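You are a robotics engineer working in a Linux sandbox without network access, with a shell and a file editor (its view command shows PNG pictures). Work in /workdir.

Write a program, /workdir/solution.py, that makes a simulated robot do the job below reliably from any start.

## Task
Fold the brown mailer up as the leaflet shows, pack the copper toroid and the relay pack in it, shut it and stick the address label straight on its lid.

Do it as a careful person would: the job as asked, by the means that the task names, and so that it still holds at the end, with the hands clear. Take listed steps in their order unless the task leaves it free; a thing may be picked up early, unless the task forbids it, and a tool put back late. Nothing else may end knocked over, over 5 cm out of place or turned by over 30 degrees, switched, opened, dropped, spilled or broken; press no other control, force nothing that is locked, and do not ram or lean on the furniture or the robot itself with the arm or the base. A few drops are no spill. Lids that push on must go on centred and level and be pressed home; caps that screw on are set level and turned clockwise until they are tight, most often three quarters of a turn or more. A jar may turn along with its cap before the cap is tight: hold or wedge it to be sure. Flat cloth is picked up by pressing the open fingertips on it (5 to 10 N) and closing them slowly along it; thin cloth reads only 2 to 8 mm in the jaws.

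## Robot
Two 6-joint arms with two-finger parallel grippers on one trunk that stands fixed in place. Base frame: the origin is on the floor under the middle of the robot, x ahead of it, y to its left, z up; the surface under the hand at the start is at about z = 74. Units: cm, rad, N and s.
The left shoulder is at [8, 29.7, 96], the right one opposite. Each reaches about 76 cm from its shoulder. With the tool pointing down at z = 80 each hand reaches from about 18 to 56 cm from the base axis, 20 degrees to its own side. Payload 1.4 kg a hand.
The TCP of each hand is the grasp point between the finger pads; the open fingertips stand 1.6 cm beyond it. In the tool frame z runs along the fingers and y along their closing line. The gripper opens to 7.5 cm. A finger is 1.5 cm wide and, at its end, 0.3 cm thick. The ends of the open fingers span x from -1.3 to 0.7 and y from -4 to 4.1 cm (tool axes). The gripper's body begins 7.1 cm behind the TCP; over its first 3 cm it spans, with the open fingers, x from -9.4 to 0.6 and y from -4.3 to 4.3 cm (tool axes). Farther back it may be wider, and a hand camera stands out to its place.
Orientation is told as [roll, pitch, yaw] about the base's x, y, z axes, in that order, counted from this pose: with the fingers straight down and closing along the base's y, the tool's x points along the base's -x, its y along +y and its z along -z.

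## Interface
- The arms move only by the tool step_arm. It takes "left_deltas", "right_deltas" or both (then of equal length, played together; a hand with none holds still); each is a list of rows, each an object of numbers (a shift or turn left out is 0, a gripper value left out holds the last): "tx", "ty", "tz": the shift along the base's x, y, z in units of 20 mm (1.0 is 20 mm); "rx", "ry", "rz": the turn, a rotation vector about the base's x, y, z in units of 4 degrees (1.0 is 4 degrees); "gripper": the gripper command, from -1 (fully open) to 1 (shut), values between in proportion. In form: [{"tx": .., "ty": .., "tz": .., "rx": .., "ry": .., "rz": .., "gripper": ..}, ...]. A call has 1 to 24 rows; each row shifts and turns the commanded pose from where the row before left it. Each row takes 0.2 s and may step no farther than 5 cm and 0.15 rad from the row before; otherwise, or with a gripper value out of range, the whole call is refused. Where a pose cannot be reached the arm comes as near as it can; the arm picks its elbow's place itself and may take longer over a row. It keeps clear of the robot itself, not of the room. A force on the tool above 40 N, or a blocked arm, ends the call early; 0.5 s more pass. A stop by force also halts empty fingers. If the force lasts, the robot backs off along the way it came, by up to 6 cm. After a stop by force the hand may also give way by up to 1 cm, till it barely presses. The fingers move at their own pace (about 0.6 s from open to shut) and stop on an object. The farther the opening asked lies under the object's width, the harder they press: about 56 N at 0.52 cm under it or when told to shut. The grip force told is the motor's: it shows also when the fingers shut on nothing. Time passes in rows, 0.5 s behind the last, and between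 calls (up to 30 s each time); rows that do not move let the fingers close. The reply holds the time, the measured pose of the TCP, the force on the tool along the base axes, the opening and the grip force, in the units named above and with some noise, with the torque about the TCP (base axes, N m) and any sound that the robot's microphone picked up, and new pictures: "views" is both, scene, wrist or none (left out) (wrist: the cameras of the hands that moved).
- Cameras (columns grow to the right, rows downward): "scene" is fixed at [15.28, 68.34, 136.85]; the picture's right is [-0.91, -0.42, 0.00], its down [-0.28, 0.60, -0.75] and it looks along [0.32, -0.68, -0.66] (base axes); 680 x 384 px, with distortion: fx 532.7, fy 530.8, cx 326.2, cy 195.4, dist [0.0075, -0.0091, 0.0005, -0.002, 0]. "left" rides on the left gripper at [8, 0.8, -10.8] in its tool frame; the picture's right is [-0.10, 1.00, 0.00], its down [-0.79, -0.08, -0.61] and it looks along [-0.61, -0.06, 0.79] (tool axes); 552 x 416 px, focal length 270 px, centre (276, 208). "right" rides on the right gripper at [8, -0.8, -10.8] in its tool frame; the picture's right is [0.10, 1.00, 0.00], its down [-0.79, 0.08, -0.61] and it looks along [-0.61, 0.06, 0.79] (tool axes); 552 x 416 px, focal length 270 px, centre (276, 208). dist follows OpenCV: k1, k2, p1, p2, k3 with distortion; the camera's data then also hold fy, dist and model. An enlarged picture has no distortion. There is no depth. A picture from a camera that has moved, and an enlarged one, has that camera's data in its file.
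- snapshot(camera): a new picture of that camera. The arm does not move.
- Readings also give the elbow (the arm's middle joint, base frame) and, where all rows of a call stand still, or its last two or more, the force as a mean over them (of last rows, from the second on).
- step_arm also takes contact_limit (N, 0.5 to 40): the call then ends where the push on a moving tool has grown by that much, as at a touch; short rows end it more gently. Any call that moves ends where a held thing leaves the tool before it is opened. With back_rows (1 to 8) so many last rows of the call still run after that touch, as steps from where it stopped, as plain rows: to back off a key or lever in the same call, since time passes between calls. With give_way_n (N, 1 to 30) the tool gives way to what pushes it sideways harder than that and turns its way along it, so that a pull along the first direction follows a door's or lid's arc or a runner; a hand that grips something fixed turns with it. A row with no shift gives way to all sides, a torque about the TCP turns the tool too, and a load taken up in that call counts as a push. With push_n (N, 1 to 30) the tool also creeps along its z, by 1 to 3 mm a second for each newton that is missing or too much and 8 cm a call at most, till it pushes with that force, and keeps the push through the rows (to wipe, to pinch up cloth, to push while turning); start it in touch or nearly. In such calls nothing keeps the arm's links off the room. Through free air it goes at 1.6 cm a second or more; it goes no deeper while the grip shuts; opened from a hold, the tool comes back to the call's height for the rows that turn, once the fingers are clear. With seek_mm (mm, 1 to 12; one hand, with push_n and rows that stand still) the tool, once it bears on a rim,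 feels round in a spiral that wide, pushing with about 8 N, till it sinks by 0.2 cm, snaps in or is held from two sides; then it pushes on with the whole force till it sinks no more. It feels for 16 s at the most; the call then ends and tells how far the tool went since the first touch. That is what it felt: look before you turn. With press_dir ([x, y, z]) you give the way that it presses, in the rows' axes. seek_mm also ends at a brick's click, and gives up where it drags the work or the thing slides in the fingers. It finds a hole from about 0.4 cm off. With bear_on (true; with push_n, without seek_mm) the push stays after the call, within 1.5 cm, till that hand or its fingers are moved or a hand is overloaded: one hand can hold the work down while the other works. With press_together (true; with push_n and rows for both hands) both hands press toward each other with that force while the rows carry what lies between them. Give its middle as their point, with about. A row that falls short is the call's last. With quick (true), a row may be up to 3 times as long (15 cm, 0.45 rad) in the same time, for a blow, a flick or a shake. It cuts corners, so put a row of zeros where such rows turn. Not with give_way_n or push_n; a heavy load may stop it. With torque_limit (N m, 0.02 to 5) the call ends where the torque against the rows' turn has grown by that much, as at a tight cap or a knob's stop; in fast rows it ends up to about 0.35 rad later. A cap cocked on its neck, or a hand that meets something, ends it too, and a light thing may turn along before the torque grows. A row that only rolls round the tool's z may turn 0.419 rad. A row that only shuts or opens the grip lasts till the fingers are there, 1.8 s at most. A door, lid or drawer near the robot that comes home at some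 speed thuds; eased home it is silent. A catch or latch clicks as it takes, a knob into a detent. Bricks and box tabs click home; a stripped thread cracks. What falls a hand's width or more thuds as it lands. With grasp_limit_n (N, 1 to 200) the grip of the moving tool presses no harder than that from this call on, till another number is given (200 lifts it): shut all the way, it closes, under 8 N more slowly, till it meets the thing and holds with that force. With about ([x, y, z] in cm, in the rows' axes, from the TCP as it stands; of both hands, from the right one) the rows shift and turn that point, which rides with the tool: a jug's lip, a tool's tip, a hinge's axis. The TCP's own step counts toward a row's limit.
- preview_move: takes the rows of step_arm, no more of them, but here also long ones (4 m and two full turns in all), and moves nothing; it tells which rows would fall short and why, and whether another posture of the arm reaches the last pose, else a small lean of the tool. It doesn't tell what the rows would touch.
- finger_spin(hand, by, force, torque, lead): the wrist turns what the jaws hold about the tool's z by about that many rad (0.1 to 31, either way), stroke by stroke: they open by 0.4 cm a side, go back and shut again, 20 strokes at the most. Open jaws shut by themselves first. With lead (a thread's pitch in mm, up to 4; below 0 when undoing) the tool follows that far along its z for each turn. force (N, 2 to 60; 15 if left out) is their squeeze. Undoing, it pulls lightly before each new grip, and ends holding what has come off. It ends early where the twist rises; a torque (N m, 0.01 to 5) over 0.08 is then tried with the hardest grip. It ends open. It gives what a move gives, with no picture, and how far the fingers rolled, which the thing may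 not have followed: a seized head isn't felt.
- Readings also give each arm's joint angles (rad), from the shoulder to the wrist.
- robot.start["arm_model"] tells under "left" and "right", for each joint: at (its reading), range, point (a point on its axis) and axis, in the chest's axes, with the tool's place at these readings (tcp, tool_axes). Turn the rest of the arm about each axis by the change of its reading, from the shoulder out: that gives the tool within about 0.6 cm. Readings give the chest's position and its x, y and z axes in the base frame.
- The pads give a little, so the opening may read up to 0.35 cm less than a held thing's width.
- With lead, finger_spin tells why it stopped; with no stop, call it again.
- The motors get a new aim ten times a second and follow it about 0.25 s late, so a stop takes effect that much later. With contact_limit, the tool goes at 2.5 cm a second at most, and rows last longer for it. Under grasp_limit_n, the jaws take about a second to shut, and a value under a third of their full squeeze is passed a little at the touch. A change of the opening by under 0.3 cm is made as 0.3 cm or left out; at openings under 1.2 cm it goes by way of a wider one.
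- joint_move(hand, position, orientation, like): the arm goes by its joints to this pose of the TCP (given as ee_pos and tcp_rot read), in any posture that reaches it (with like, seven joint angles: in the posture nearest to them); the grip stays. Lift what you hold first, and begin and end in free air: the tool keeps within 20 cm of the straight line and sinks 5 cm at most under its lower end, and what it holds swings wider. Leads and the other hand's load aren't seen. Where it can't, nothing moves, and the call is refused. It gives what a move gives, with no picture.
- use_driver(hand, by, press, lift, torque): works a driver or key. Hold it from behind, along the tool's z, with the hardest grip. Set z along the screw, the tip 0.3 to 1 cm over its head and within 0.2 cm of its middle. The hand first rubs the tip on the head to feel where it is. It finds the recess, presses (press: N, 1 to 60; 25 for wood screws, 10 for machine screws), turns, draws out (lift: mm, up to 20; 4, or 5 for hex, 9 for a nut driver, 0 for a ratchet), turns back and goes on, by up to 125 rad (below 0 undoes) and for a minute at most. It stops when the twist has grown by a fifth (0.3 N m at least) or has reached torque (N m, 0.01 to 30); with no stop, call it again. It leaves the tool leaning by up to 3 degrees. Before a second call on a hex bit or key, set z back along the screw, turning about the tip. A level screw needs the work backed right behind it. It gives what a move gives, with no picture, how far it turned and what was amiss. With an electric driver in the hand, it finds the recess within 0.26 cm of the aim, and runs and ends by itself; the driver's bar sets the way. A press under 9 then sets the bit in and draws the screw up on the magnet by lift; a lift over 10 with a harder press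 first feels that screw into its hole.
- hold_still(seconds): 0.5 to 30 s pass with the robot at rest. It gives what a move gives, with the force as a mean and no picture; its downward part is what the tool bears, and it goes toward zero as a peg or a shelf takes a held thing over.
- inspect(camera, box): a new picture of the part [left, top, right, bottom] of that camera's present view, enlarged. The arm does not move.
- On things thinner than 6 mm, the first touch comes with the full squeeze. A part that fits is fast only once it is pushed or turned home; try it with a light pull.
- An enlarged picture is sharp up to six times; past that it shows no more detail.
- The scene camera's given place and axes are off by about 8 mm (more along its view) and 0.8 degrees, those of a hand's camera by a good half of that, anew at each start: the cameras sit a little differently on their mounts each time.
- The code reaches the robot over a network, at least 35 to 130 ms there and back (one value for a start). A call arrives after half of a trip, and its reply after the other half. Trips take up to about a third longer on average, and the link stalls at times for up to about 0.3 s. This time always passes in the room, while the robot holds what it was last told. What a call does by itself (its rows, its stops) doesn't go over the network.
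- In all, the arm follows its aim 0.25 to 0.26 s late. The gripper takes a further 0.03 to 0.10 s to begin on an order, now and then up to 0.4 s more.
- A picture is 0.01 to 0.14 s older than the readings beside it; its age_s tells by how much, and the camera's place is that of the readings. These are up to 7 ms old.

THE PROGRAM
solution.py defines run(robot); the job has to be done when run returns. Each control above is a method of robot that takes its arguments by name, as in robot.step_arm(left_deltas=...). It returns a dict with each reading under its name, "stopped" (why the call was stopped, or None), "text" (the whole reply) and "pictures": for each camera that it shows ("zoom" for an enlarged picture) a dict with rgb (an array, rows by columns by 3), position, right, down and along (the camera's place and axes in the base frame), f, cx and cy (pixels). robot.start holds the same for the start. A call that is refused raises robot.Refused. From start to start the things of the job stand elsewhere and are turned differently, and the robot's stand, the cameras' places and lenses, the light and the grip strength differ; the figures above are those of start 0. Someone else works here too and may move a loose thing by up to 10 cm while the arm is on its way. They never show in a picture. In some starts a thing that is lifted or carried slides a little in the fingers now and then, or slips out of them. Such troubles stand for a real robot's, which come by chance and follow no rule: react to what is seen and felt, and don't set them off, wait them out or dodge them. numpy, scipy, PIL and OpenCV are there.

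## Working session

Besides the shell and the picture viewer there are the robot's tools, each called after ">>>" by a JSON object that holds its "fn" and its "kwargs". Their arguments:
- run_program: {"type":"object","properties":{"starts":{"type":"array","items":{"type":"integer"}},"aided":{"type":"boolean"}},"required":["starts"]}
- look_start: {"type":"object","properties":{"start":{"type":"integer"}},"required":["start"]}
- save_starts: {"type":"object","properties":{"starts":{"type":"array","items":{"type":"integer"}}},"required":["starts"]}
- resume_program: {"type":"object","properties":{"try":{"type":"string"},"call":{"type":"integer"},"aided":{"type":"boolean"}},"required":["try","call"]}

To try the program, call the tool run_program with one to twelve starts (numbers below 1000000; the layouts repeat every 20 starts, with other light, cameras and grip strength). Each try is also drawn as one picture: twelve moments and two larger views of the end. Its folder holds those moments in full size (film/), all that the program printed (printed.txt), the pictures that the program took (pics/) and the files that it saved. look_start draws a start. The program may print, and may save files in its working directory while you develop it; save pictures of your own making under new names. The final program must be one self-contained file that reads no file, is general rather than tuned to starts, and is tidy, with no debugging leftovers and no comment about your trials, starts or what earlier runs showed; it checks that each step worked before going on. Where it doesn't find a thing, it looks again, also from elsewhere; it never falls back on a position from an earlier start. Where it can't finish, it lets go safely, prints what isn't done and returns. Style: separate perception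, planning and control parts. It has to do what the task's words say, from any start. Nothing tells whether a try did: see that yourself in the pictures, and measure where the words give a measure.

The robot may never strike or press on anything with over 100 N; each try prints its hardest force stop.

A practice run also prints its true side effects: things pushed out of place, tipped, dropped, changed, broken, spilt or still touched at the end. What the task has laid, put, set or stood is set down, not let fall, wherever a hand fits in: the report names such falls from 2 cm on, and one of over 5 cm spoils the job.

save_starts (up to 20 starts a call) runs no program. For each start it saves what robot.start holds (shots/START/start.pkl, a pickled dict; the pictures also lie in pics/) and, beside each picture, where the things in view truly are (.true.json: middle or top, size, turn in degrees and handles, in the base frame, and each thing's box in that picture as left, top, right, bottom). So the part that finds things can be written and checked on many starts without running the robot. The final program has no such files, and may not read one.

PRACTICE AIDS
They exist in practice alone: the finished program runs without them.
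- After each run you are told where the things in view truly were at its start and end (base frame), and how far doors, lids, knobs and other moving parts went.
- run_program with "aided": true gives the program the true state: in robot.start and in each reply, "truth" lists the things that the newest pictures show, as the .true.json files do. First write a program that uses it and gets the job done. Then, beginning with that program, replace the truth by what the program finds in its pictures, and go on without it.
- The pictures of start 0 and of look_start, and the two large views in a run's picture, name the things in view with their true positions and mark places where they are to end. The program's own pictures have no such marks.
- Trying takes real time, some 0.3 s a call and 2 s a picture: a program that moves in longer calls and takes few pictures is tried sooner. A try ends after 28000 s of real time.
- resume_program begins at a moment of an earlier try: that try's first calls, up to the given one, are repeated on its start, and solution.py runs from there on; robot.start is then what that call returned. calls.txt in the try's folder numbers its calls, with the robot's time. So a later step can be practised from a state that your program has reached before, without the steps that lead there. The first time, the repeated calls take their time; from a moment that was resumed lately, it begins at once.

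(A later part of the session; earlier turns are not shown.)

```bash
cd /workdir && sed -n '/^class Shutting/,$p' src/36_pushes.py; for s in 121 123 135 125 133; do echo "=== $s"; sed -n '/TASK lid/,$p' runs/135_start$s/out.txt | awk '/^TASK/{n++} n<2' | cut -c1-190; done
```

```text
class Shutting:
    """Shuts the lid with one open hand: its front finger bends the tuck in, the other closes on the lid behind it,
    the wedge so held is led in behind the front wall, and the rear finger presses the lid down. The other hand keeps
    the mailer from sliding while the lid is steep."""

    REACH, WIDE = 3.6, 5.6  # of the fingertips beyond the tuck's crease, and their opening at first

    def __init__(self, hand, angles, side, first):
        """The wrist leans to the side throughout, and at first by so many degrees to the front."""
        self.hand, self.rest, self.hold = hand, angles, None
        self.upright = aimed(Z + SIDES[hand] * X * math.tan(rad(side)), SIDES[hand] * X)
        start, bent = vec(deg(angles["lid"]), deg(angles["tuck"]), first), vec(10, 100, -20)
        wedge = lambda lid, tuck: (lid + tuck / 2 - 90, 2 * self.REACH * math.cos(rad(tuck / 2)))
        mixes = lambda a, b, count: np.linspace(a, b, count + 1)[1:]
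        self.approach = raised(self.step("tuck", start[:2], first, self.WIDE).target, 2.5)
        self.bending = [Step(raised(self.approach, -down), self.WIDE) for down in (1, 1.8, 2.4)]
        self.bending += [self.step("tuck", row[:2], row[2], self.WIDE, row[3]) for row in mixes([*start, 0.8], [*bent, 2.5], 7)]
        self.bending += [self.step("tuck", row[:2], *row[2:], 2.5) for row in mixes([*bent, self.WIDE], [18, 102, *wedge(18, 102)], 4)]
        self.leaning = [self.step("lid", state, *wedge(*state), 2.5, np.interp(state[0], [20, 50], [2.5, 1.3]))
                        for state in mixes([18, 102], [46, 108], 8)]
        self.leading = [self.step("lid", state, *wedge(*state), 3, 0.7) for state in ((49, 113), (52, 117), (55, 117), (58, 115))]
        self.leading += [self.step("lid", (lid, 90), 26, 3.8, 3.5) for lid in mixes(58, 72, 4)]
        self.pressing = [self.step("lid", (lid, 90), lean, width, 4) for lid, lean, width in mixes([72, 26, 3.8], [77, 0, 4.4], 5)]
        self.pressing += [self.step("lid", (lid, 90), 0, width, force) for lid, width, force in (
            (78, 5.4, 5), (79, 6.4, 5), (83, 6.4, 6), (87, 6.4, 8), (90, 6.4, 10), (90, 6.4, 13), (90, 6.4, 13))]

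    def state(self, lid, tuck):
        return {**self.rest, "lid": rad(lid), "tuck": rad(tuck)}

    def step(self, panel, state, lean, width, down=0.0, forward=0.0):
        """The step with a fingertip on the tuck or the lid, at these angles of the two; the wrist leans to the front."""
        way, axes = 1 if panel == "tuck" else -1, rot(X * rad(lean)) @ self.upright
        spot = vec(SIDES[self.hand], PANELS["tuck"][1][1] + way * self.REACH, 0)
        tip = vec(0.6, -way * np.sign(self.upright[1, 1]) * width / 2, TIP)
        return Step(placed(axes, apply(panel_poses(self.state(*state))[panel], spot), tip), width, -Z * down - Y * forward, tip)

    def fits(self, room, frame, _):
        held = [Step(self.approach, self.WIDE)] + self.bending[::3] + self.leaning[::-4]
        if not room.allows(self.hand, [step.within(frame) for step in held + self.leading[::-3] + self.pressing[::2]], None):
            return False
        s = -SIDES[self.hand]
        stops = [FrontStop(leaning(s * side, front, s * X), s * along) for along in (1, 2.5) for side in (48, 56) for front in (14, 24)]
        self.hold = choose_hold(room, OTHER[self.hand], frame, stops, held, [self.rest, self.state(46, 106)])
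        return self.hold is not None


def shuttings(angles):
    return (Shutting(hand, angles, side, first) for first in (-8, 4) for side in (30, 40) for hand in HANDS)
=== 121
TASK lid call 585 t 1179 real 1526 cpu 140
  move [  32.7    3.3 -108.9] -> [ 37.5   0.  -92. ]
  look[589] box [  32.7    3.3 -108.9] err [-0.1  0.2  0.1] lt=82/88!! li=96/89!! lg=73/92!! rt=80/89!!
  obs[599] box [ 37.3   0.2 -91.8] err [-0.1  0.3  0.2] tuck=55/54 lt=82/88!! li=96/89!! lg=73/87!! rt=80/89!! ri=98/89!! rg=87/87
  look[603] box [ 37.3   0.2 -91.8] err [-0.1  0.3  0.2] lt=82/88!! lg=73/87!! rt=80/89!! ri=98/89!!
  look[606] box [ 37.5   0.2 -92.3] err [ 0.1  0.3 -0.3] li=96/89!! rt=80/89!! ri=98/89!!
     wedged[607] l tip [-0.5  1.2 12.1] w 4.58 f [10.0, -2.5, 2.2]  
     kept[611] l tip [-0.7  0.4 11.3] w 4.43 f [0.7, -2.2, 3.5] lag [ 0.2  0.1 -0. ] more [-0.2  1.5 -0.6] 
     kept[615] l tip [-0.7 -0.  10.5] w 4.38 f [6.3, 0.7, -0.8] lag [ 0.2 -0.1  0.2] more [1.1 0.7 0.6] 
   [616] stopped in row 3 (left hand): the held thing left the tool; the commanded pose is now the measured one
     kept[620] l tip [-0.5 -0.2 10.1] w 4.26 f [5.9, 1.3, 6.9] lag [ 0.  -0.4 -0.1] more [ 1.  -2.4 -0.6] 
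   [621] stopped in row 3 (left hand): the held thing left the tool; the commanded pose is now the measured one
     kept[623] l tip [-0.5 -1.   9.4] w 4.26 f [2.0, 4.6, 5.1] lag [-0.  -0.1 -0.1] more [ 0.9 -2.8 -0.9] 
     leaned[623] l tip [-0.5 -1.   9.4] w 4.26 f [2.0, 4.6, 5.1]  
   [624] stopped in row 4 (left hand): the held thing left the tool; the commanded pose is now the measured one
     kept[628] l tip [-0.5 -1.1  8.7] w 3.65 f [6.6, -3.4, -0.6] lag [-0.1 -0.2 -0. ] more [-1.1 -2.2 -0.9] 
     kept[631] l tip [-0.6 -1.3  8.1] w 3.73 f [6.2, -2.3, 0.9] lag [-0.  -0.2 -0.1] more [-1.1 -3.7 -1.5] 
     kept[635] l tip [-0.7 -1.6  7.8] w 3.74 f [5.3, -0.6, 3.5] lag [ 0.1 -0.2 -0.3] more [-0.4 -5.1 -3.2] 
     kept[639] l tip [-0.7 -1.7  7.7] w 3.74 f [2.8, 2.5, 8.7] lag [ 0.1 -0.4 -0.8] more [ 0.2 -7.  -7.1] 
lid: something is in the hand's way
     trouble: rg=87 tuck=66 front=90 lid=8 back=90 lg=78 ['shut', 'shut', 'keep_to']
  obs[648] box [ 33.7  -0.3 -93.2] err [-0.1  0.2 -0.2] lid=8/9 tuck=66/65 lt=90/88 lg=78/84!! rt=80/89!! ri=98/89!! rg=87/87
=== 123
TASK lid call 520 t 1038 real 1356 cpu 118
  look[524] box [ 34.4   2.5 -91.9] err [0.1 1.1 2.1] lt=84/88 li=94/89
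  look[528] box [ 34.5   2.4 -91.7] err [0.2 1.  2.3] lt=84/88 li=94/89 ri=97/89!!
     wedged[529] r tip [ 0.5  1.4 12.2] w 4.55 f [5.1, 0.7, 2.8]  
   [530] stopped in row 3 (right hand): the held thing left the tool; the commanded pose is now the measured one
     kept[534] r tip [ 0.3  0.3 11.5] w 4.26 f [-1.5, 1.5, 7.1] lag [ 0.2  0.2 -0.2] more [ 1.4  1.2 -1.1] 
     kept[538] r tip [ 0.7 -0.2 10.5] w 4.36 f [4.1, -0.3, -0.5] lag [-0.2  0.1  0.2] more [ 0.3  1.6 -0.1] 
     kept[539] r tip [ 0.6 -0.7 10. ] w 4.32 f [6.4, 2.1, 3.5] lag [-0.1  0.   0. ] more [ 0.1  1.6 -0.1] 
     kept[543] r tip [ 0.6 -0.8  9.3] w 4.26 f [8.1, 1.6, 1.6] lag [-0.1 -0.4  0. ] more [-0.2 -0.3 -0. ] 
     leaned[543] r tip [ 0.6 -0.8  9.3] w 4.26 f [8.1, 1.6, 1.6]  
   [545] stopped in row 3 (right hand): the held thing left the tool; the commanded pose is now the measured one
     kept[546] r tip [ 0.5 -1.4  8.6] w 3.60 f [0.6, 1.7, 7.0] lag [0.1 0.2 0. ] more [0.1 0.2 0.1] 
     kept[550] r tip [ 0.5 -1.3  8.2] w 3.80 f [2.3, -0.7, 7.7] lag [ 0.1 -0.3 -0.2] more [ 0.7 -1.3 -1. ] 
     kept[554] r tip [ 0.6 -2.8  6.9] w 3.76 f [2.2, 1.3, 3.5] lag [-0.1  0.9  0.6] more [ 0.7 -0.5 -1. ] 
lid: something is in the hand's way
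     trouble: tuck=78 lg=90 front=89 lid=28 rg=87 back=91 ['shut', 'shut', 'keep_to']
  obs[563] box [ 33.3   2.5 -92.5] err [0.1 1.  1.5] lid=28/29 tuck=78/75 lt=84/88 li=94/89 lg=90/91 rt=82/89!! ri=97/89!! rg=87/86
=== 135
TASK lid call 475 t 959 real 1187 cpu 104
  move [  32.4    2.7 -111.9] -> [ 37.5   0.  -92. ]
  look[477] box [  32.4    2.8 -111.9] err [0.8 0.8 1.1] lt=84/89 li=94/89 lg=73/93!! rt=80/88!!
  obs[487] box [ 37.5   0.1 -91.2] err [0.8 0.9 0.8] tuck=57/56 lt=84/89 lg=73/90!! rt=80/88!! ri=98/89!! rg=87/86
  look[490] box [ 37.5   0.1 -91.2] err [0.8 0.9 0.8] lt=84/89 li=94/89 lg=73/90!!
  look[492] box [ 37.6   0.1 -91. ] err [0.9 0.9 1. ] lt=84/89 li=94/89 lg=73/90!!
     wedged[493] r tip [ 0.6  1.5 12.2] w 4.52 f [7.8, 2.0, 2.5]  
     kept[497] r tip [ 0.5  0.3 11.4] w 4.47 f [-3.2, 0.9, 1.1] lag [ 0.1  0.2 -0.1] more [ 0.3  1.3 -0.4] 
     kept[501] r tip [ 0.8 -0.1 10.6] w 4.41 f [5.1, -0.8, 1.6] lag [-0.3 -0.1  0. ] more [-0.7 -0.2 -0.4] 
   [502] stopped in row 3 (right hand): the held thing left the tool; the commanded pose is now the measured one
     kept[506] r tip [ 0.6 -0.3 10.2] w 4.29 f [4.2, -3.2, 7.4] lag [-0.1 -0.4 -0.2] more [-1.  -2.5 -1.6] 
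   [508] stopped in row 1 (right hand): the held thing left the tool; the commanded pose is now the measured one
     kept[510] r tip [ 0.6 -1.   9.5] w 4.32 f [6.6, -4.8, 9.7] lag [-0.1 -0.1 -0.2] more [-1.  -4.  -3.1] 
     leaned[510] r tip [ 0.6 -1.   9.5] w 4.32 f [6.6, -4.8, 9.7]  
   [511] stopped in row 6 (right hand): the held thing left the tool; the commanded pose is now the measured one
     kept[516] r tip [ 0.5 -0.9  8.5] w 3.65 f [4.1, 1.7, 0.3] lag [ 0.1 -0.4  0.2] more [ 2.6 -4.7 -0.6] 
     kept[520] r tip [ 0.5 -1.1  8. ] w 3.97 f [6.5, 1.5, 1.3] lag [ 0.2 -0.5 -0. ] more [ 3.4 -7.2 -0.8] 
     kept[524] r tip [ 0.5 -1.1  8. ] w 3.89 f [2.4, -0.9, 4.8] lag [ 0.2 -0.7 -0.5] more [  4.3 -10.6  -3.5] 
lid: something is in the hand's way
     trouble: lg=79 tuck=64 front=90 lid=8 back=90 rg=87 ['shut', 'shut', 'keep_to']
  obs[537] box [ 34.2   1.4 -85.1] err [0.7 0.8 0.9] lid=8/8 tuck=64/65 lt=86/89 li=92/89 lg=79/87!! rt=80/88!! rg=87/87
=== 125
TASK lid call 491 t 998 real 1328 cpu 122
  look[493] box [ 37.5   1.8 -98.1] err [ 0.  -0.7 -1.1] lt=82/89!! lg=91/94 rt=83/88!! ri=96/89!!
  look[495] box [ 37.6   1.9 -98.6] err [ 0.1 -0.6 -1.6] li=96/89!! rt=83/88!! ri=96/89!!
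     wedged[496] l tip [-0.7  1.2 12. ] w 4.55 f [5.1, -0.3, 1.1]  
     kept[500] l tip [-0.7  0.2 11.2] w 4.41 f [-2.0, 2.4, -1.1] lag [0.1 0.2 0. ] more [0.9 1.3 0.2] 
     kept[501] l tip [-0.6 -0.3 10.8] w 4.38 f [8.7, -2.2, 2.1] lag [ 0.1  0.1 -0.1] more [0.9 1.5 0. ] 
     kept[502] l tip [-0.6 -0.8 10.2] w 4.21 f [6.3, -0.1, 1.7] lag [ 0.1  0.  -0.2] more [ 1.   1.6 -0.2] 
     kept[503] l tip [-0.5 -1.2  9.5] w 4.21 f [6.8, -1.5, 3.2] lag [ 0.   0.  -0.1] more [ 1.   1.6 -0.4] 
     leaned[503] l tip [-0.5 -1.2  9.5] w 4.21 f [6.8, -1.5, 3.2]  
     kept[505] l tip [-0.5 -1.5  8.6] w 3.62 f [4.5, -1.2, 1.3] lag [ 0.   0.2 -0. ] more [ 0.   0.3 -0. ] 
     kept[506] l tip [-0.6 -1.7  8.1] w 3.71 f [4.6, -2.3, 0.4] lag [ 0.   0.1 -0.1] more [ 0.1  0.3 -0.1] 
     kept[508] l tip [-0.7 -2.   7.5] w 3.71 f [-1.4, 1.3, 6.9] lag [ 0.1  0.1 -0. ] more [ 0.2  0.3 -0.6] 
     kept[509] l tip [-0.6 -2.2  6.9] w 3.71 f [0.2, 2.3, 7.6] lag [ 0.   0.1 -0. ] more [ 0.3  0.5 -0.6] 
     led[509] l tip [-0.6 -2.2  6.9] w 3.71 f [0.2, 2.3, 7.6]  
     pressed[510] l tip [-1.1 -4.   5.7] w 6.38 f [0.9, -0.2, 13.7]  lid=91 front=89 tuck=88 lg=91 back=91
  obs[518] box [ 37.6   1.9 -97.4] err [ 0.1 -0.7 -0.4] lid=91/94 lt=82/89!! li=96/89!! lg=91/89 rt=83/88!! ri=96/89!! rg=88/90
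=== 133
TASK lid call 607 t 1219 real 1489 cpu 137
  look[611] box [ 37.1   4.1 -91.2] err [ 0.8  0.2 -0.2] rt=82/89!! ri=96/89!!
  look[613] box [ 37.3   4.1 -92. ] err [ 1.   0.2 -1. ] rt=82/89!! ri=96/89!!
     wedged[614] l tip [-0.3  1.2 11.9] w 4.50 f [9.8, -0.6, 2.3]  
     kept[618] l tip [-0.4  0.2 11.4] w 4.47 f [0.3, -2.2, 3.9] lag [-0.2  0.2 -0.1] more [-0.9  1.3 -0.6] 
     kept[620] l tip [-0.7 -0.  10.7] w 4.22 f [6.6, -1.1, 1.7] lag [ 0.2 -0.2  0. ] more [-0.5  0.9 -0.5] 
     kept[621] l tip [-0.6 -0.6 10.2] w 4.20 f [7.0, -1.7, 3.2] lag [ 0.1 -0.1 -0.2] more [-0.4  0.8 -0.8] 
     kept[622] l tip [-0.6 -1.1  9.5] w 4.20 f [6.1, -1.6, 3.9] lag [ 0.1 -0.1 -0.1] more [-0.2  0.6 -0.9] 
     leaned[622] l tip [-0.6 -1.1  9.5] w 4.20 f [6.1, -1.6, 3.9]  
     kept[626] l tip [-0.6 -1.5  8.7] w 3.70 f [1.7, -1.7, 2.4] lag [ 0.   0.2 -0.1] more [ 0.1  0.8 -0.3] 
     kept[630] l tip [-0.5 -1.5  8.2] w 3.92 f [-0.4, 4.3, 7.1] lag [-0.  -0.1 -0.2] more [ 0.1 -0.2 -1.6] 
   [631] stopped in row 2 (left hand): the held thing left the tool; the commanded pose is now the measured one
     kept[635] l tip [-0.7 -2.5  6.9] w 3.80 f [3.2, -0.2, 6.8] lag [0.1 0.6 0.6] more [ 0.3 -1.  -2.3] 
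     kept[639] l tip [-0.6 -2.6  6.6] w 3.77 f [-2.7, -0.3, -0.4] lag [0.1 0.4 0.4] more [ 0.4  1.3 -0.3] 
     led[639] l tip [-0.6 -2.6  6.6] w 3.77 f [-2.7, -0.3, -0.4]  
     pressed[640] l tip [-1.  -3.   5.8] w 6.40 f [0.0, 0.4, 12.8]  lid=88 tuck=91 front=89 lg=90 back=91
  obs[648] box [ 35.9   4.4 -89.7] err [0.8 0.1 0.3] lid=91/95 lt=78/88!! li=100/90!! lg=90/90 rt=82/89!! ri=96/89!! rg=89/90
```

```bash
cd /workdir && sed -n '/^def wing_swings/,/^class Shutting/p;/^class FrontStop/,/^def /p' src/36_pushes.py | head -90; for s in 121 135 124 125 133; do echo "=== $s"; sed -n '/TASK tuck/,$p' runs/135_start$s/out.txt | awk '/^TASK/{n++} n<2' | cut -c1-190; done; echo == 154;  sed -n '/TASK lid/,$p' runs/135_start154/out.txt | awk '/^TASK/{n++} n<3' | cut -c1-170
```

```text
def wing_swings(side, angles):
    """The ways to crease a wing while the other hand holds the lid upright, with the tuck bent out of the way."""
    name, held = side + " wing", {**angles, "tuck": angles["tuck"] - rad(11)}
    for end in (152, 148, 143):
        course = [(88, angle) for angle in (deg(angles[name]), 75, end, 92)]
        for slant in (35, 32):
            yield swing(side, name, held, (11.7 * SIDES[side], 15.3), across(side, slant), course,
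                        tuck_grips(OTHER[side], angles, leaned(held, 88)))


def tuck_swings(angles):
    """The ways to crease the tuck, while the other hand tilts the mailer back to bring the turn within the wrist's range."""
    for tilt in (20, 24, 28, 32):
        for slant in (60, 50, 72):
            for hand, s in SIDES.items():
                stage = lambda tuck, share, width=0: Stage({"tilt": tilt * share, "lid": -4 * share, "tuck": tuck}, (5.7 * s, 21.1),
                                                           across(hand, slant), 0, 0, width)
                start, grips = deg(angles["tuck"]), [FrontGrip(OTHER[hand], angles, 2.6, low, 3.7, 3.2) for low in (59, 55)]
                yield Swing(hand, "tuck", angles, [stage(start, 0, 5), stage(start, 0), stage(max(start, 45), 0.7), stage(109, 1)],
                            [stage(75, 0.5), stage(60, 0), stage(60, 0, 2)], among(grips),
                            touched=["lid", hand + " wing"], reach_in=3.6)


def lid_presses(hand, frame, spot, force):
    """Ways to press on the level lid."""
    return presses(hand, [spot], frame, HEIGHT + CARD, force, ("lid", "tuck", "left wing", "right wing"))


def lid_press(room, frame, spot, force, hands=HANDS):
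    """The first hand and hold with room for pressing on a spot of the lid, or None."""
    return next(((hand, hold) for hand in hands for hold in lid_presses(hand, frame, spot, force)
                 if room.allows(hand, [Step(hold.tool, 0, hold.force).within(frame)], None)), None)


class FrontStop:
class FrontStop:
    """A finger before the front wall, for the mailer to lean on."""
    """A finger before the front wall, for the mailer to lean on."""


    width, touched = 0.0, ("front",)
    width, touched = 0.0, ("front",)


    def __init__(self, axes, along):
    def __init__(self, axes, along):
        self.tool = placed(axes, vec(along, -HALF_WIDTH, 3.2), tip_corner(axes, Y))
        self.tool = placed(axes, vec(along, -HALF_WIDTH, 3.2), tip_corner(axes, Y))
        self.force, self.approach = Y * 0.01, pose(vec(0, -2, 2)) @ self.tool
        self.force, self.approach = Y * 0.01, pose(vec(0, -2, 2)) @ self.tool


    def taking(self):
    def taking(self):
        return [Step(pose(vec(0, -y, z)) @ self.tool) for y, z in ((2, 1), (1.8, 0), (1.2, 0), (0.6, 0), (0, 0))]
        return [Step(pose(vec(0, -y, z)) @ self.tool) for y, z in ((2, 1), (1.8, 0), (1.2, 0), (0.6, 0), (0, 0))]


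    def loosening(self):
    def loosening(self):
        return []
        return []


    def leaving(self):
    def leaving(self):
        return [Step(pose(vec(0, -y, 0)) @ self.tool @ pose(-back * Z)) for y, back in ((0.5, 0), (1, 1), (1, 3), (1, 5), (1, 7))]
        return [Step(pose(vec(0, -y, 0)) @ self.tool @ pose(-back * Z)) for y, back in ((0.5, 0), (1, 1), (1, 3), (1, 5), (1, 7))]




class Shutting:
class Shutting:
    """Shuts the lid with one open hand: its front finger bends the tuck in, the other closes on the lid behind it,
    the wedge so held is led in behind the front wall, and the rear finger presses the lid down. The other hand keeps
    the mailer from sliding while the lid is steep."""

    REACH, WIDE = 3.6, 5.6  # of the fingertips beyond the tuck's crease, and their opening at first

    def __init__(self, hand, angles, side, first):
        """The wrist leans to the side throughout, and at first by so many degrees to the front."""
        self.hand, self.rest, self.hold = hand, angles, None
        self.upright = aimed(Z + SIDES[hand] * X * math.tan(rad(side)), SIDES[hand] * X)
        start, bent = vec(deg(angles["lid"]), deg(angles["tuck"]), first), vec(10, 100, -20)
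        wedge = lambda lid, tuck: (lid + tuck / 2 - 90, 2 * self.REACH * math.cos(rad(tuck / 2)))
        mixes = lambda a, b, count: np.linspace(a, b, count + 1)[1:]
        self.approach = raised(self.step("tuck", start[:2], first, self.WIDE).target, 2.5)
        self.bending = [Step(raised(self.approach, -down), self.WIDE) for down in (1, 1.8, 2.4)]
        self.bending += [self.step("tuck", row[:2], row[2], self.WIDE, row[3]) for row in mixes([*start, 0.8], [*bent, 2.5], 7)]
=== 121
TASK tuck call 564 t 1114 real 1424 cpu 134
  look[567] box [ 37.5   0.8 -92.1] err [-0.1  0.3 -0.1] lt=82/88!! li=96/89!! rt=80/89!!
  look[571] box [ 37.    1.  -91.1] err [-0.5  0.5  0.9] TILT 3 lt=82/88!! li=96/89!! lg=88/91 rt=80/89!! ri=98/89!!
     gripped[573] r tip [ 5.5  5.1 16.5] w 0.21 f [-2.2, -1.3, 1.6]  
     at[574] r tip [ 5.2  8.6 15.5] w 0.21 f [7.1, 0.2, 1.1] angles [19.6 -2.8 45. ] lag [ 0.5  0.6 -0.1] more [0. 0. 0.] 
     at[575] r tip [ 5.1  9.9 13.6] w 0.21 f [-1.8, -2.5, 5.4] angles [ 28  -4 109] lag [ 0.6  0.  -0.8] more [0. 0. 0.] 
     pushed[576] r tip [ 5.1  9.9 13.6] w 0.21 f [-1.8, -2.5, 5.4]  
  obs[585] box [  32.7    3.3 -108.9] err [-0.1  0.2  0.1] tuck=55/55 lt=82/88!! li=96/89!! lg=73/92!! rt=80/89!! ri=98/89!! rg=87/86
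=== 135
TASK tuck call 456 t 895 real 1100 cpu 98
  look[458] box [ 36.7   0.5 -94.9] err [0.8 0.9 1.1] lt=85/89 li=93/89 lg=91/93
  look[461] box [ 36.2   0.6 -95.5] err [0.4 0.9 0.5] TILT 2 lt=85/89 li=93/89 lg=88/93!!
     gripped[463] r tip [ 5.7  5.  16.7] w 0.23 f [-0.9, -2.2, 2.2]  
     at[464] r tip [ 5.4  9.3 15.4] w 0.23 f [-2.1, 0.2, 6.4] angles [22.4 -2.8 45. ] lag [ 0.3  0.5 -0.2] more [0. 0. 0.] 
     at[465] r tip [ 5.4 10.6 13.3] w 0.20 f [-2.3, -1.9, 6.4] angles [ 32  -4 109] lag [ 0.3  0.  -0.8] more [0. 0. 0.] 
     pushed[466] r tip [ 5.4 10.6 13.3] w 0.20 f [-2.3, -1.9, 6.4]  
  obs[475] box [  32.4    2.7 -111.9] err [0.8 0.7 1.1] tuck=57/56 lt=84/89 li=94/89 lg=73/93!! rt=80/88!! ri=98/89!! rg=87/86
=== 124
TASK tuck call 815 t 1524 real 1970 cpu 267
  look[819] box [ 37.5   0.4 -93.5] err [0.  0.7 0.5] lt=82/88!! li=96/90!! rt=77/87!!
  look[822] box [ 37.1   0.5 -95. ] err [-0.4  0.7  0. ] TILT 3 front=88/91 lt=82/88!! li=96/90!! ri=101/90!!
     gripped[824] r tip [ 6.1  5.1 16.5] w 0.23 f [-0.4, -4.5, 2.7]  
     at[825] r tip [ 5.7  9.2 15.1] w 0.23 f [-1.3, -1.0, 4.5] angles [22.4 -2.8 45. ] lag [0.  0.7 0. ] more [0. 0. 0.] 
     at[826] r tip [ 5.8 10.8 13.2] w 0.21 f [1.3, -0.2, 6.2] angles [ 32  -4 109] lag [-0.1 -0.  -0.8] more [0. 0. 0.] 
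     pushed[827] r tip [ 5.8 10.8 13.2] w 0.21 f [1.3, -0.2, 6.2]  
  obs[836] box [  33.6    2.4 -105.8] err [0.5 0.1 7.2] tuck=56/59 lt=82/88!! li=97/90!! lg=72/88!! rt=77/87!! ri=101/90!! rg=87/84
=== 125
TASK tuck call 471 t 935 real 1219 cpu 116
  look[473] box [ 37.6   0.8 -97.7] err [ 0.  -0.7 -0.7] lt=82/89!! li=96/89!! lg=91/94 rt=83/89!!
  look[477] box [ 37.6   0.8 -97.6] err [-0.2 -0.5 -0.6] TILT 1 lt=82/89!! li=96/89!! lg=91/94
     gripped[479] r tip [ 5.6  5.1 16.7] w 0.20 f [-1.6, -2.5, 1.6]  
     at[480] r tip [ 5.4  9.5 15.3] w 0.20 f [-0.3, -1.1, 6.0] angles [22.4 -2.8 45. ] lag [ 0.3  0.4 -0.2] more [0. 0. 0.] 
     at[481] r tip [ 5.3 10.6 13.3] w 0.20 f [-0.5, 0.1, 6.0] angles [ 32  -4 109] lag [ 0.4  0.1 -0.8] more [0. 0. 0.] 
     pushed[482] r tip [ 5.3 10.6 13.3] w 0.20 f [-0.5, 0.1, 6.0]  
  obs[491] box [ 37.5   1.8 -98.1] err [ 0.  -0.7 -1.1] tuck=59/56 lt=82/89!! li=96/89!! lg=91/94 rt=83/89!! ri=96/89!! rg=87/87
=== 133
TASK tuck call 585 t 1150 real 1378 cpu 132
  look[589] box [ 37.4   3.1 -91.5] err [0.8 0.1 0.5] lt=78/88!! li=100/90!!
  look[593] box [ 37.5   3.1 -90.4] err [0.8 0.1 0.6] TILT 1 lt=78/88!! li=100/90!!
     gripped[595] r tip [ 5.5  4.8 16.8] w 0.20 f [-0.2, -1.7, 2.8]  
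     at[596] r tip [ 5.3  8.5 15.9] w 0.20 f [-0.3, -1.8, 5.4] angles [19.6 -2.8 45. ] lag [ 0.4  0.5 -0.4] more [0. 0. 0.] 
     at[597] r tip [ 5.3  9.6 13.6] w 0.20 f [-3.7, -4.4, 6.1] angles [ 28  -4 109] lag [ 0.4  0.2 -0.7] more [0. 0. 0.] 
     pushed[598] r tip [ 5.3  9.6 13.6] w 0.20 f [-3.7, -4.4, 6.1]  
  obs[607] box [ 37.1   4.1 -91.2] err [ 0.8  0.2 -0.2] tuck=60/59 lt=78/88!! li=100/90!! lg=90/92 rt=82/89!! rg=89/89
== 154
TASK lid call 554 t 1126 real 1414 cpu 128
  look[558] box [ 36.6  -1.  -89.8] err [-0.4  0.   0.2] lt=82/88!! li=96/89!! rt=80/89!! ri=98/90!!
  look[560] box [ 36.7  -1.1 -90. ] err [-0.3 -0.2  0. ] lt=82/88!! li=96/89!! rt=80/89!! ri=98/90!!
     wedged[561] l tip [-0.4  5.8 12.9] w 4.55 f [12.2, -4.0, 2.8]  
     kept[564] l tip [-0.4  4.  11.3] w 4.33 f [5.4, -1.8, 4.1] lag [-0.2  0.2 -0. ] more [-0.8  0.  -0.4] 
     kept[568] l tip [-0.6  3.6 10.7] w 4.31 f [1.5, 1.7, -3.0] lag [ 0.1 -0.1  0.2] more [ 1.1 -0.   1.8] 
     kept[571] l tip [-0.4  2.8 10.5] w 4.33 f [1.7, -1.5, 3.3] lag [-0.1  0.1 -0. ] more [-0.2 -0.4  1.1] 
   [572] stopped in row 3 (left hand): the held thing left the tool; the commanded pose is now the measured one
     kept[576] l tip [-0.7  2.5 10.1] w 4.16 f [4.5, 3.2, 0.9] lag [ 0.1 -0.2 -0.1] more [ 0.8 -1.6  0.7] 
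     leaned[576] l tip [-0.7  2.5 10.1] w 4.16 f [4.5, 3.2, 0.9]  
     kept[581] l tip [-0.5  2.5  9.5] w 3.89 f [1.1, -1.8, -2.8] lag [-0.1 -0.4 -0.1] more [1.  1.7 2.2] 
     kept[585] l tip [-0.6  1.3  9. ] w 3.87 f [0.0, 0.7, 4.6] lag [ 0.1  0.3 -0. ] more [0.8 2.  1.3] 
   [586] stopped in row 3 (left hand): the held thing left the tool; the commanded pose is now the measured one
     kept[588] l tip [-0.7  1.3  8.5] w 3.85 f [2.1, 0.6, 0.5] lag [ 0.1 -0.2  0. ] more [1.3 1.5 1.4] 
   [592] stopped in row 2 (left hand): the held thing left the tool; the commanded pose is now the measured one
     kept[592] l tip [-0.4  1.3  8.5] w 3.15 f [0.1, 0.3, 2.3] lag [-0.1 -0.5 -0.5] more [ 0.8 -0.3 -0.1] 
     led[592] l tip [-0.4  1.3  8.5] w 3.15 f [0.1, 0.3, 2.3]  
     pressed[593] l tip [-0.6 -0.2  7.6] w 6.40 f [5.0, -2.2, 14.3]  lid=4 tuck=110 lg=84 back=73 front=90 rg=87
lid: the lid did not go down
     trouble: tuck=93 rg=87 front=90 lid=7 back=69 lg=84 ['shut', 'shut']
  obs[607] box [ 29.7  -0.8 -87.4] err [-0.3 -0.1  0.6] lid=7/6 tuck=93/91 lt=82/88!! li=96/89!! lg=84/86 rt=80/89!! rg=87/86
TASK lid call 607 t 1201 real 1527 cpu 139
  move [ 29.7  -0.8 -87.4] -> [ 37.5  -3.  -92. ]
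  look[611] box [ 29.7  -0.7 -87.4] err [-0.3  0.   0.6] lt=82/88!! li=96/90!! rt=80/89!!
  obs[621] box [ 37.   -3.1 -93.3] err [-0.3  0.  -0.3] tuck=93/91 lt=82/88!! li=96/90!! lg=84/87 rt=80/89!! ri=98/90!! rg=87/86
  look[625] box [ 37.   -3.1 -93.3] err [-0.3  0.  -0.3] lt=82/88!! li=96/90!! lg=84/87 rt=80/89!!
  look[629] box [ 37.   -3.  -93.3] err [-0.3  0.1 -0.3] lt=82/88!! li=96/90!! ri=98/90!!
     wedged[630] r tip [ 0.5  5.8 12.2] w 4.51 f [8.8, 1.6, 0.5]  
     kept[634] r tip [ 0.5  3.9 11. ] w 4.36 f [0.7, 1.6, -3.3] lag [0.  0.1 0.4] more [1.6 1.4 1.9] 
     kept[638] r tip [ 0.5  3.4 11. ] w 4.40 f [6.8, 0.1, -1.9] lag [-0.  0. -0.] more [-0.   0.4  2.2] 
   [639] stopped in row 3 (right hand): the held thing left the tool; the commanded pose is now the measured one
     kept[643] r tip [ 0.6  2.8 10.5] w 4.22 f [2.2, 1.7, 3.7] lag [-0. -0. -0.] more [ 0.8 -0.3  1.3] 
     kept[647] r tip [ 0.6  2.2 10.1] w 4.11 f [3.6, -2.5, -3.3] lag [-0.1 -0.  -0.1] more [-1.4 -0.3  1.8] 
     leaned[647] r tip [ 0.6  2.2 10.1] w 4.11 f [3.6, -2.5, -3.3]  
     kept[652] r tip [0.3 2.4 9.9] w 3.76 f [1.3, 1.2, 1.8] lag [ 0.2 -0.5 -0.5] more [-0.6  1.1  1.1] 
     kept[654] r tip [0.5 1.7 9.1] w 3.76 f [6.9, 2.6, -2.1] lag [ 0.1 -0.2 -0.1] more [-0.7  0.4  0.8] 
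     kept[658] r tip [0.5 1.  8.5] w 3.78 f [0.1, -1.7, -2.8] lag [0.  0.1 0.1] more [-1.5  0.8  1.6] 
     kept[662] r tip [0.4 0.8 8.3] w 3.78 f [2.4, -1.8, 7.3] lag [ 0.1 -0.1 -0.2] more [-0.9  0.1  0.3] 
     led[662] r tip [0.4 0.8 8.3] w 3.78 f [2.4, -1.8, 7.3]  
     pressed[663] r tip [0.8 0.1 7.7] w 6.47 f [3.2, 1.4, 16.2]  lid=16 tuck=104 rg=86 back=74 front=90 lg=84
lid: the lid did not go down
     trouble: tuck=93 lg=84 front=90 lid=9 rg=86 back=73 ['shut', 'shut']
  obs[677] box [ 32.   -2.8 -91.2] err [-0.2  0.  -0.2] tuck=93/91 lt=82/88!! li=96/90!! lg=84/87 rt=80/89!! ri=98/90!! rg=86/86
```

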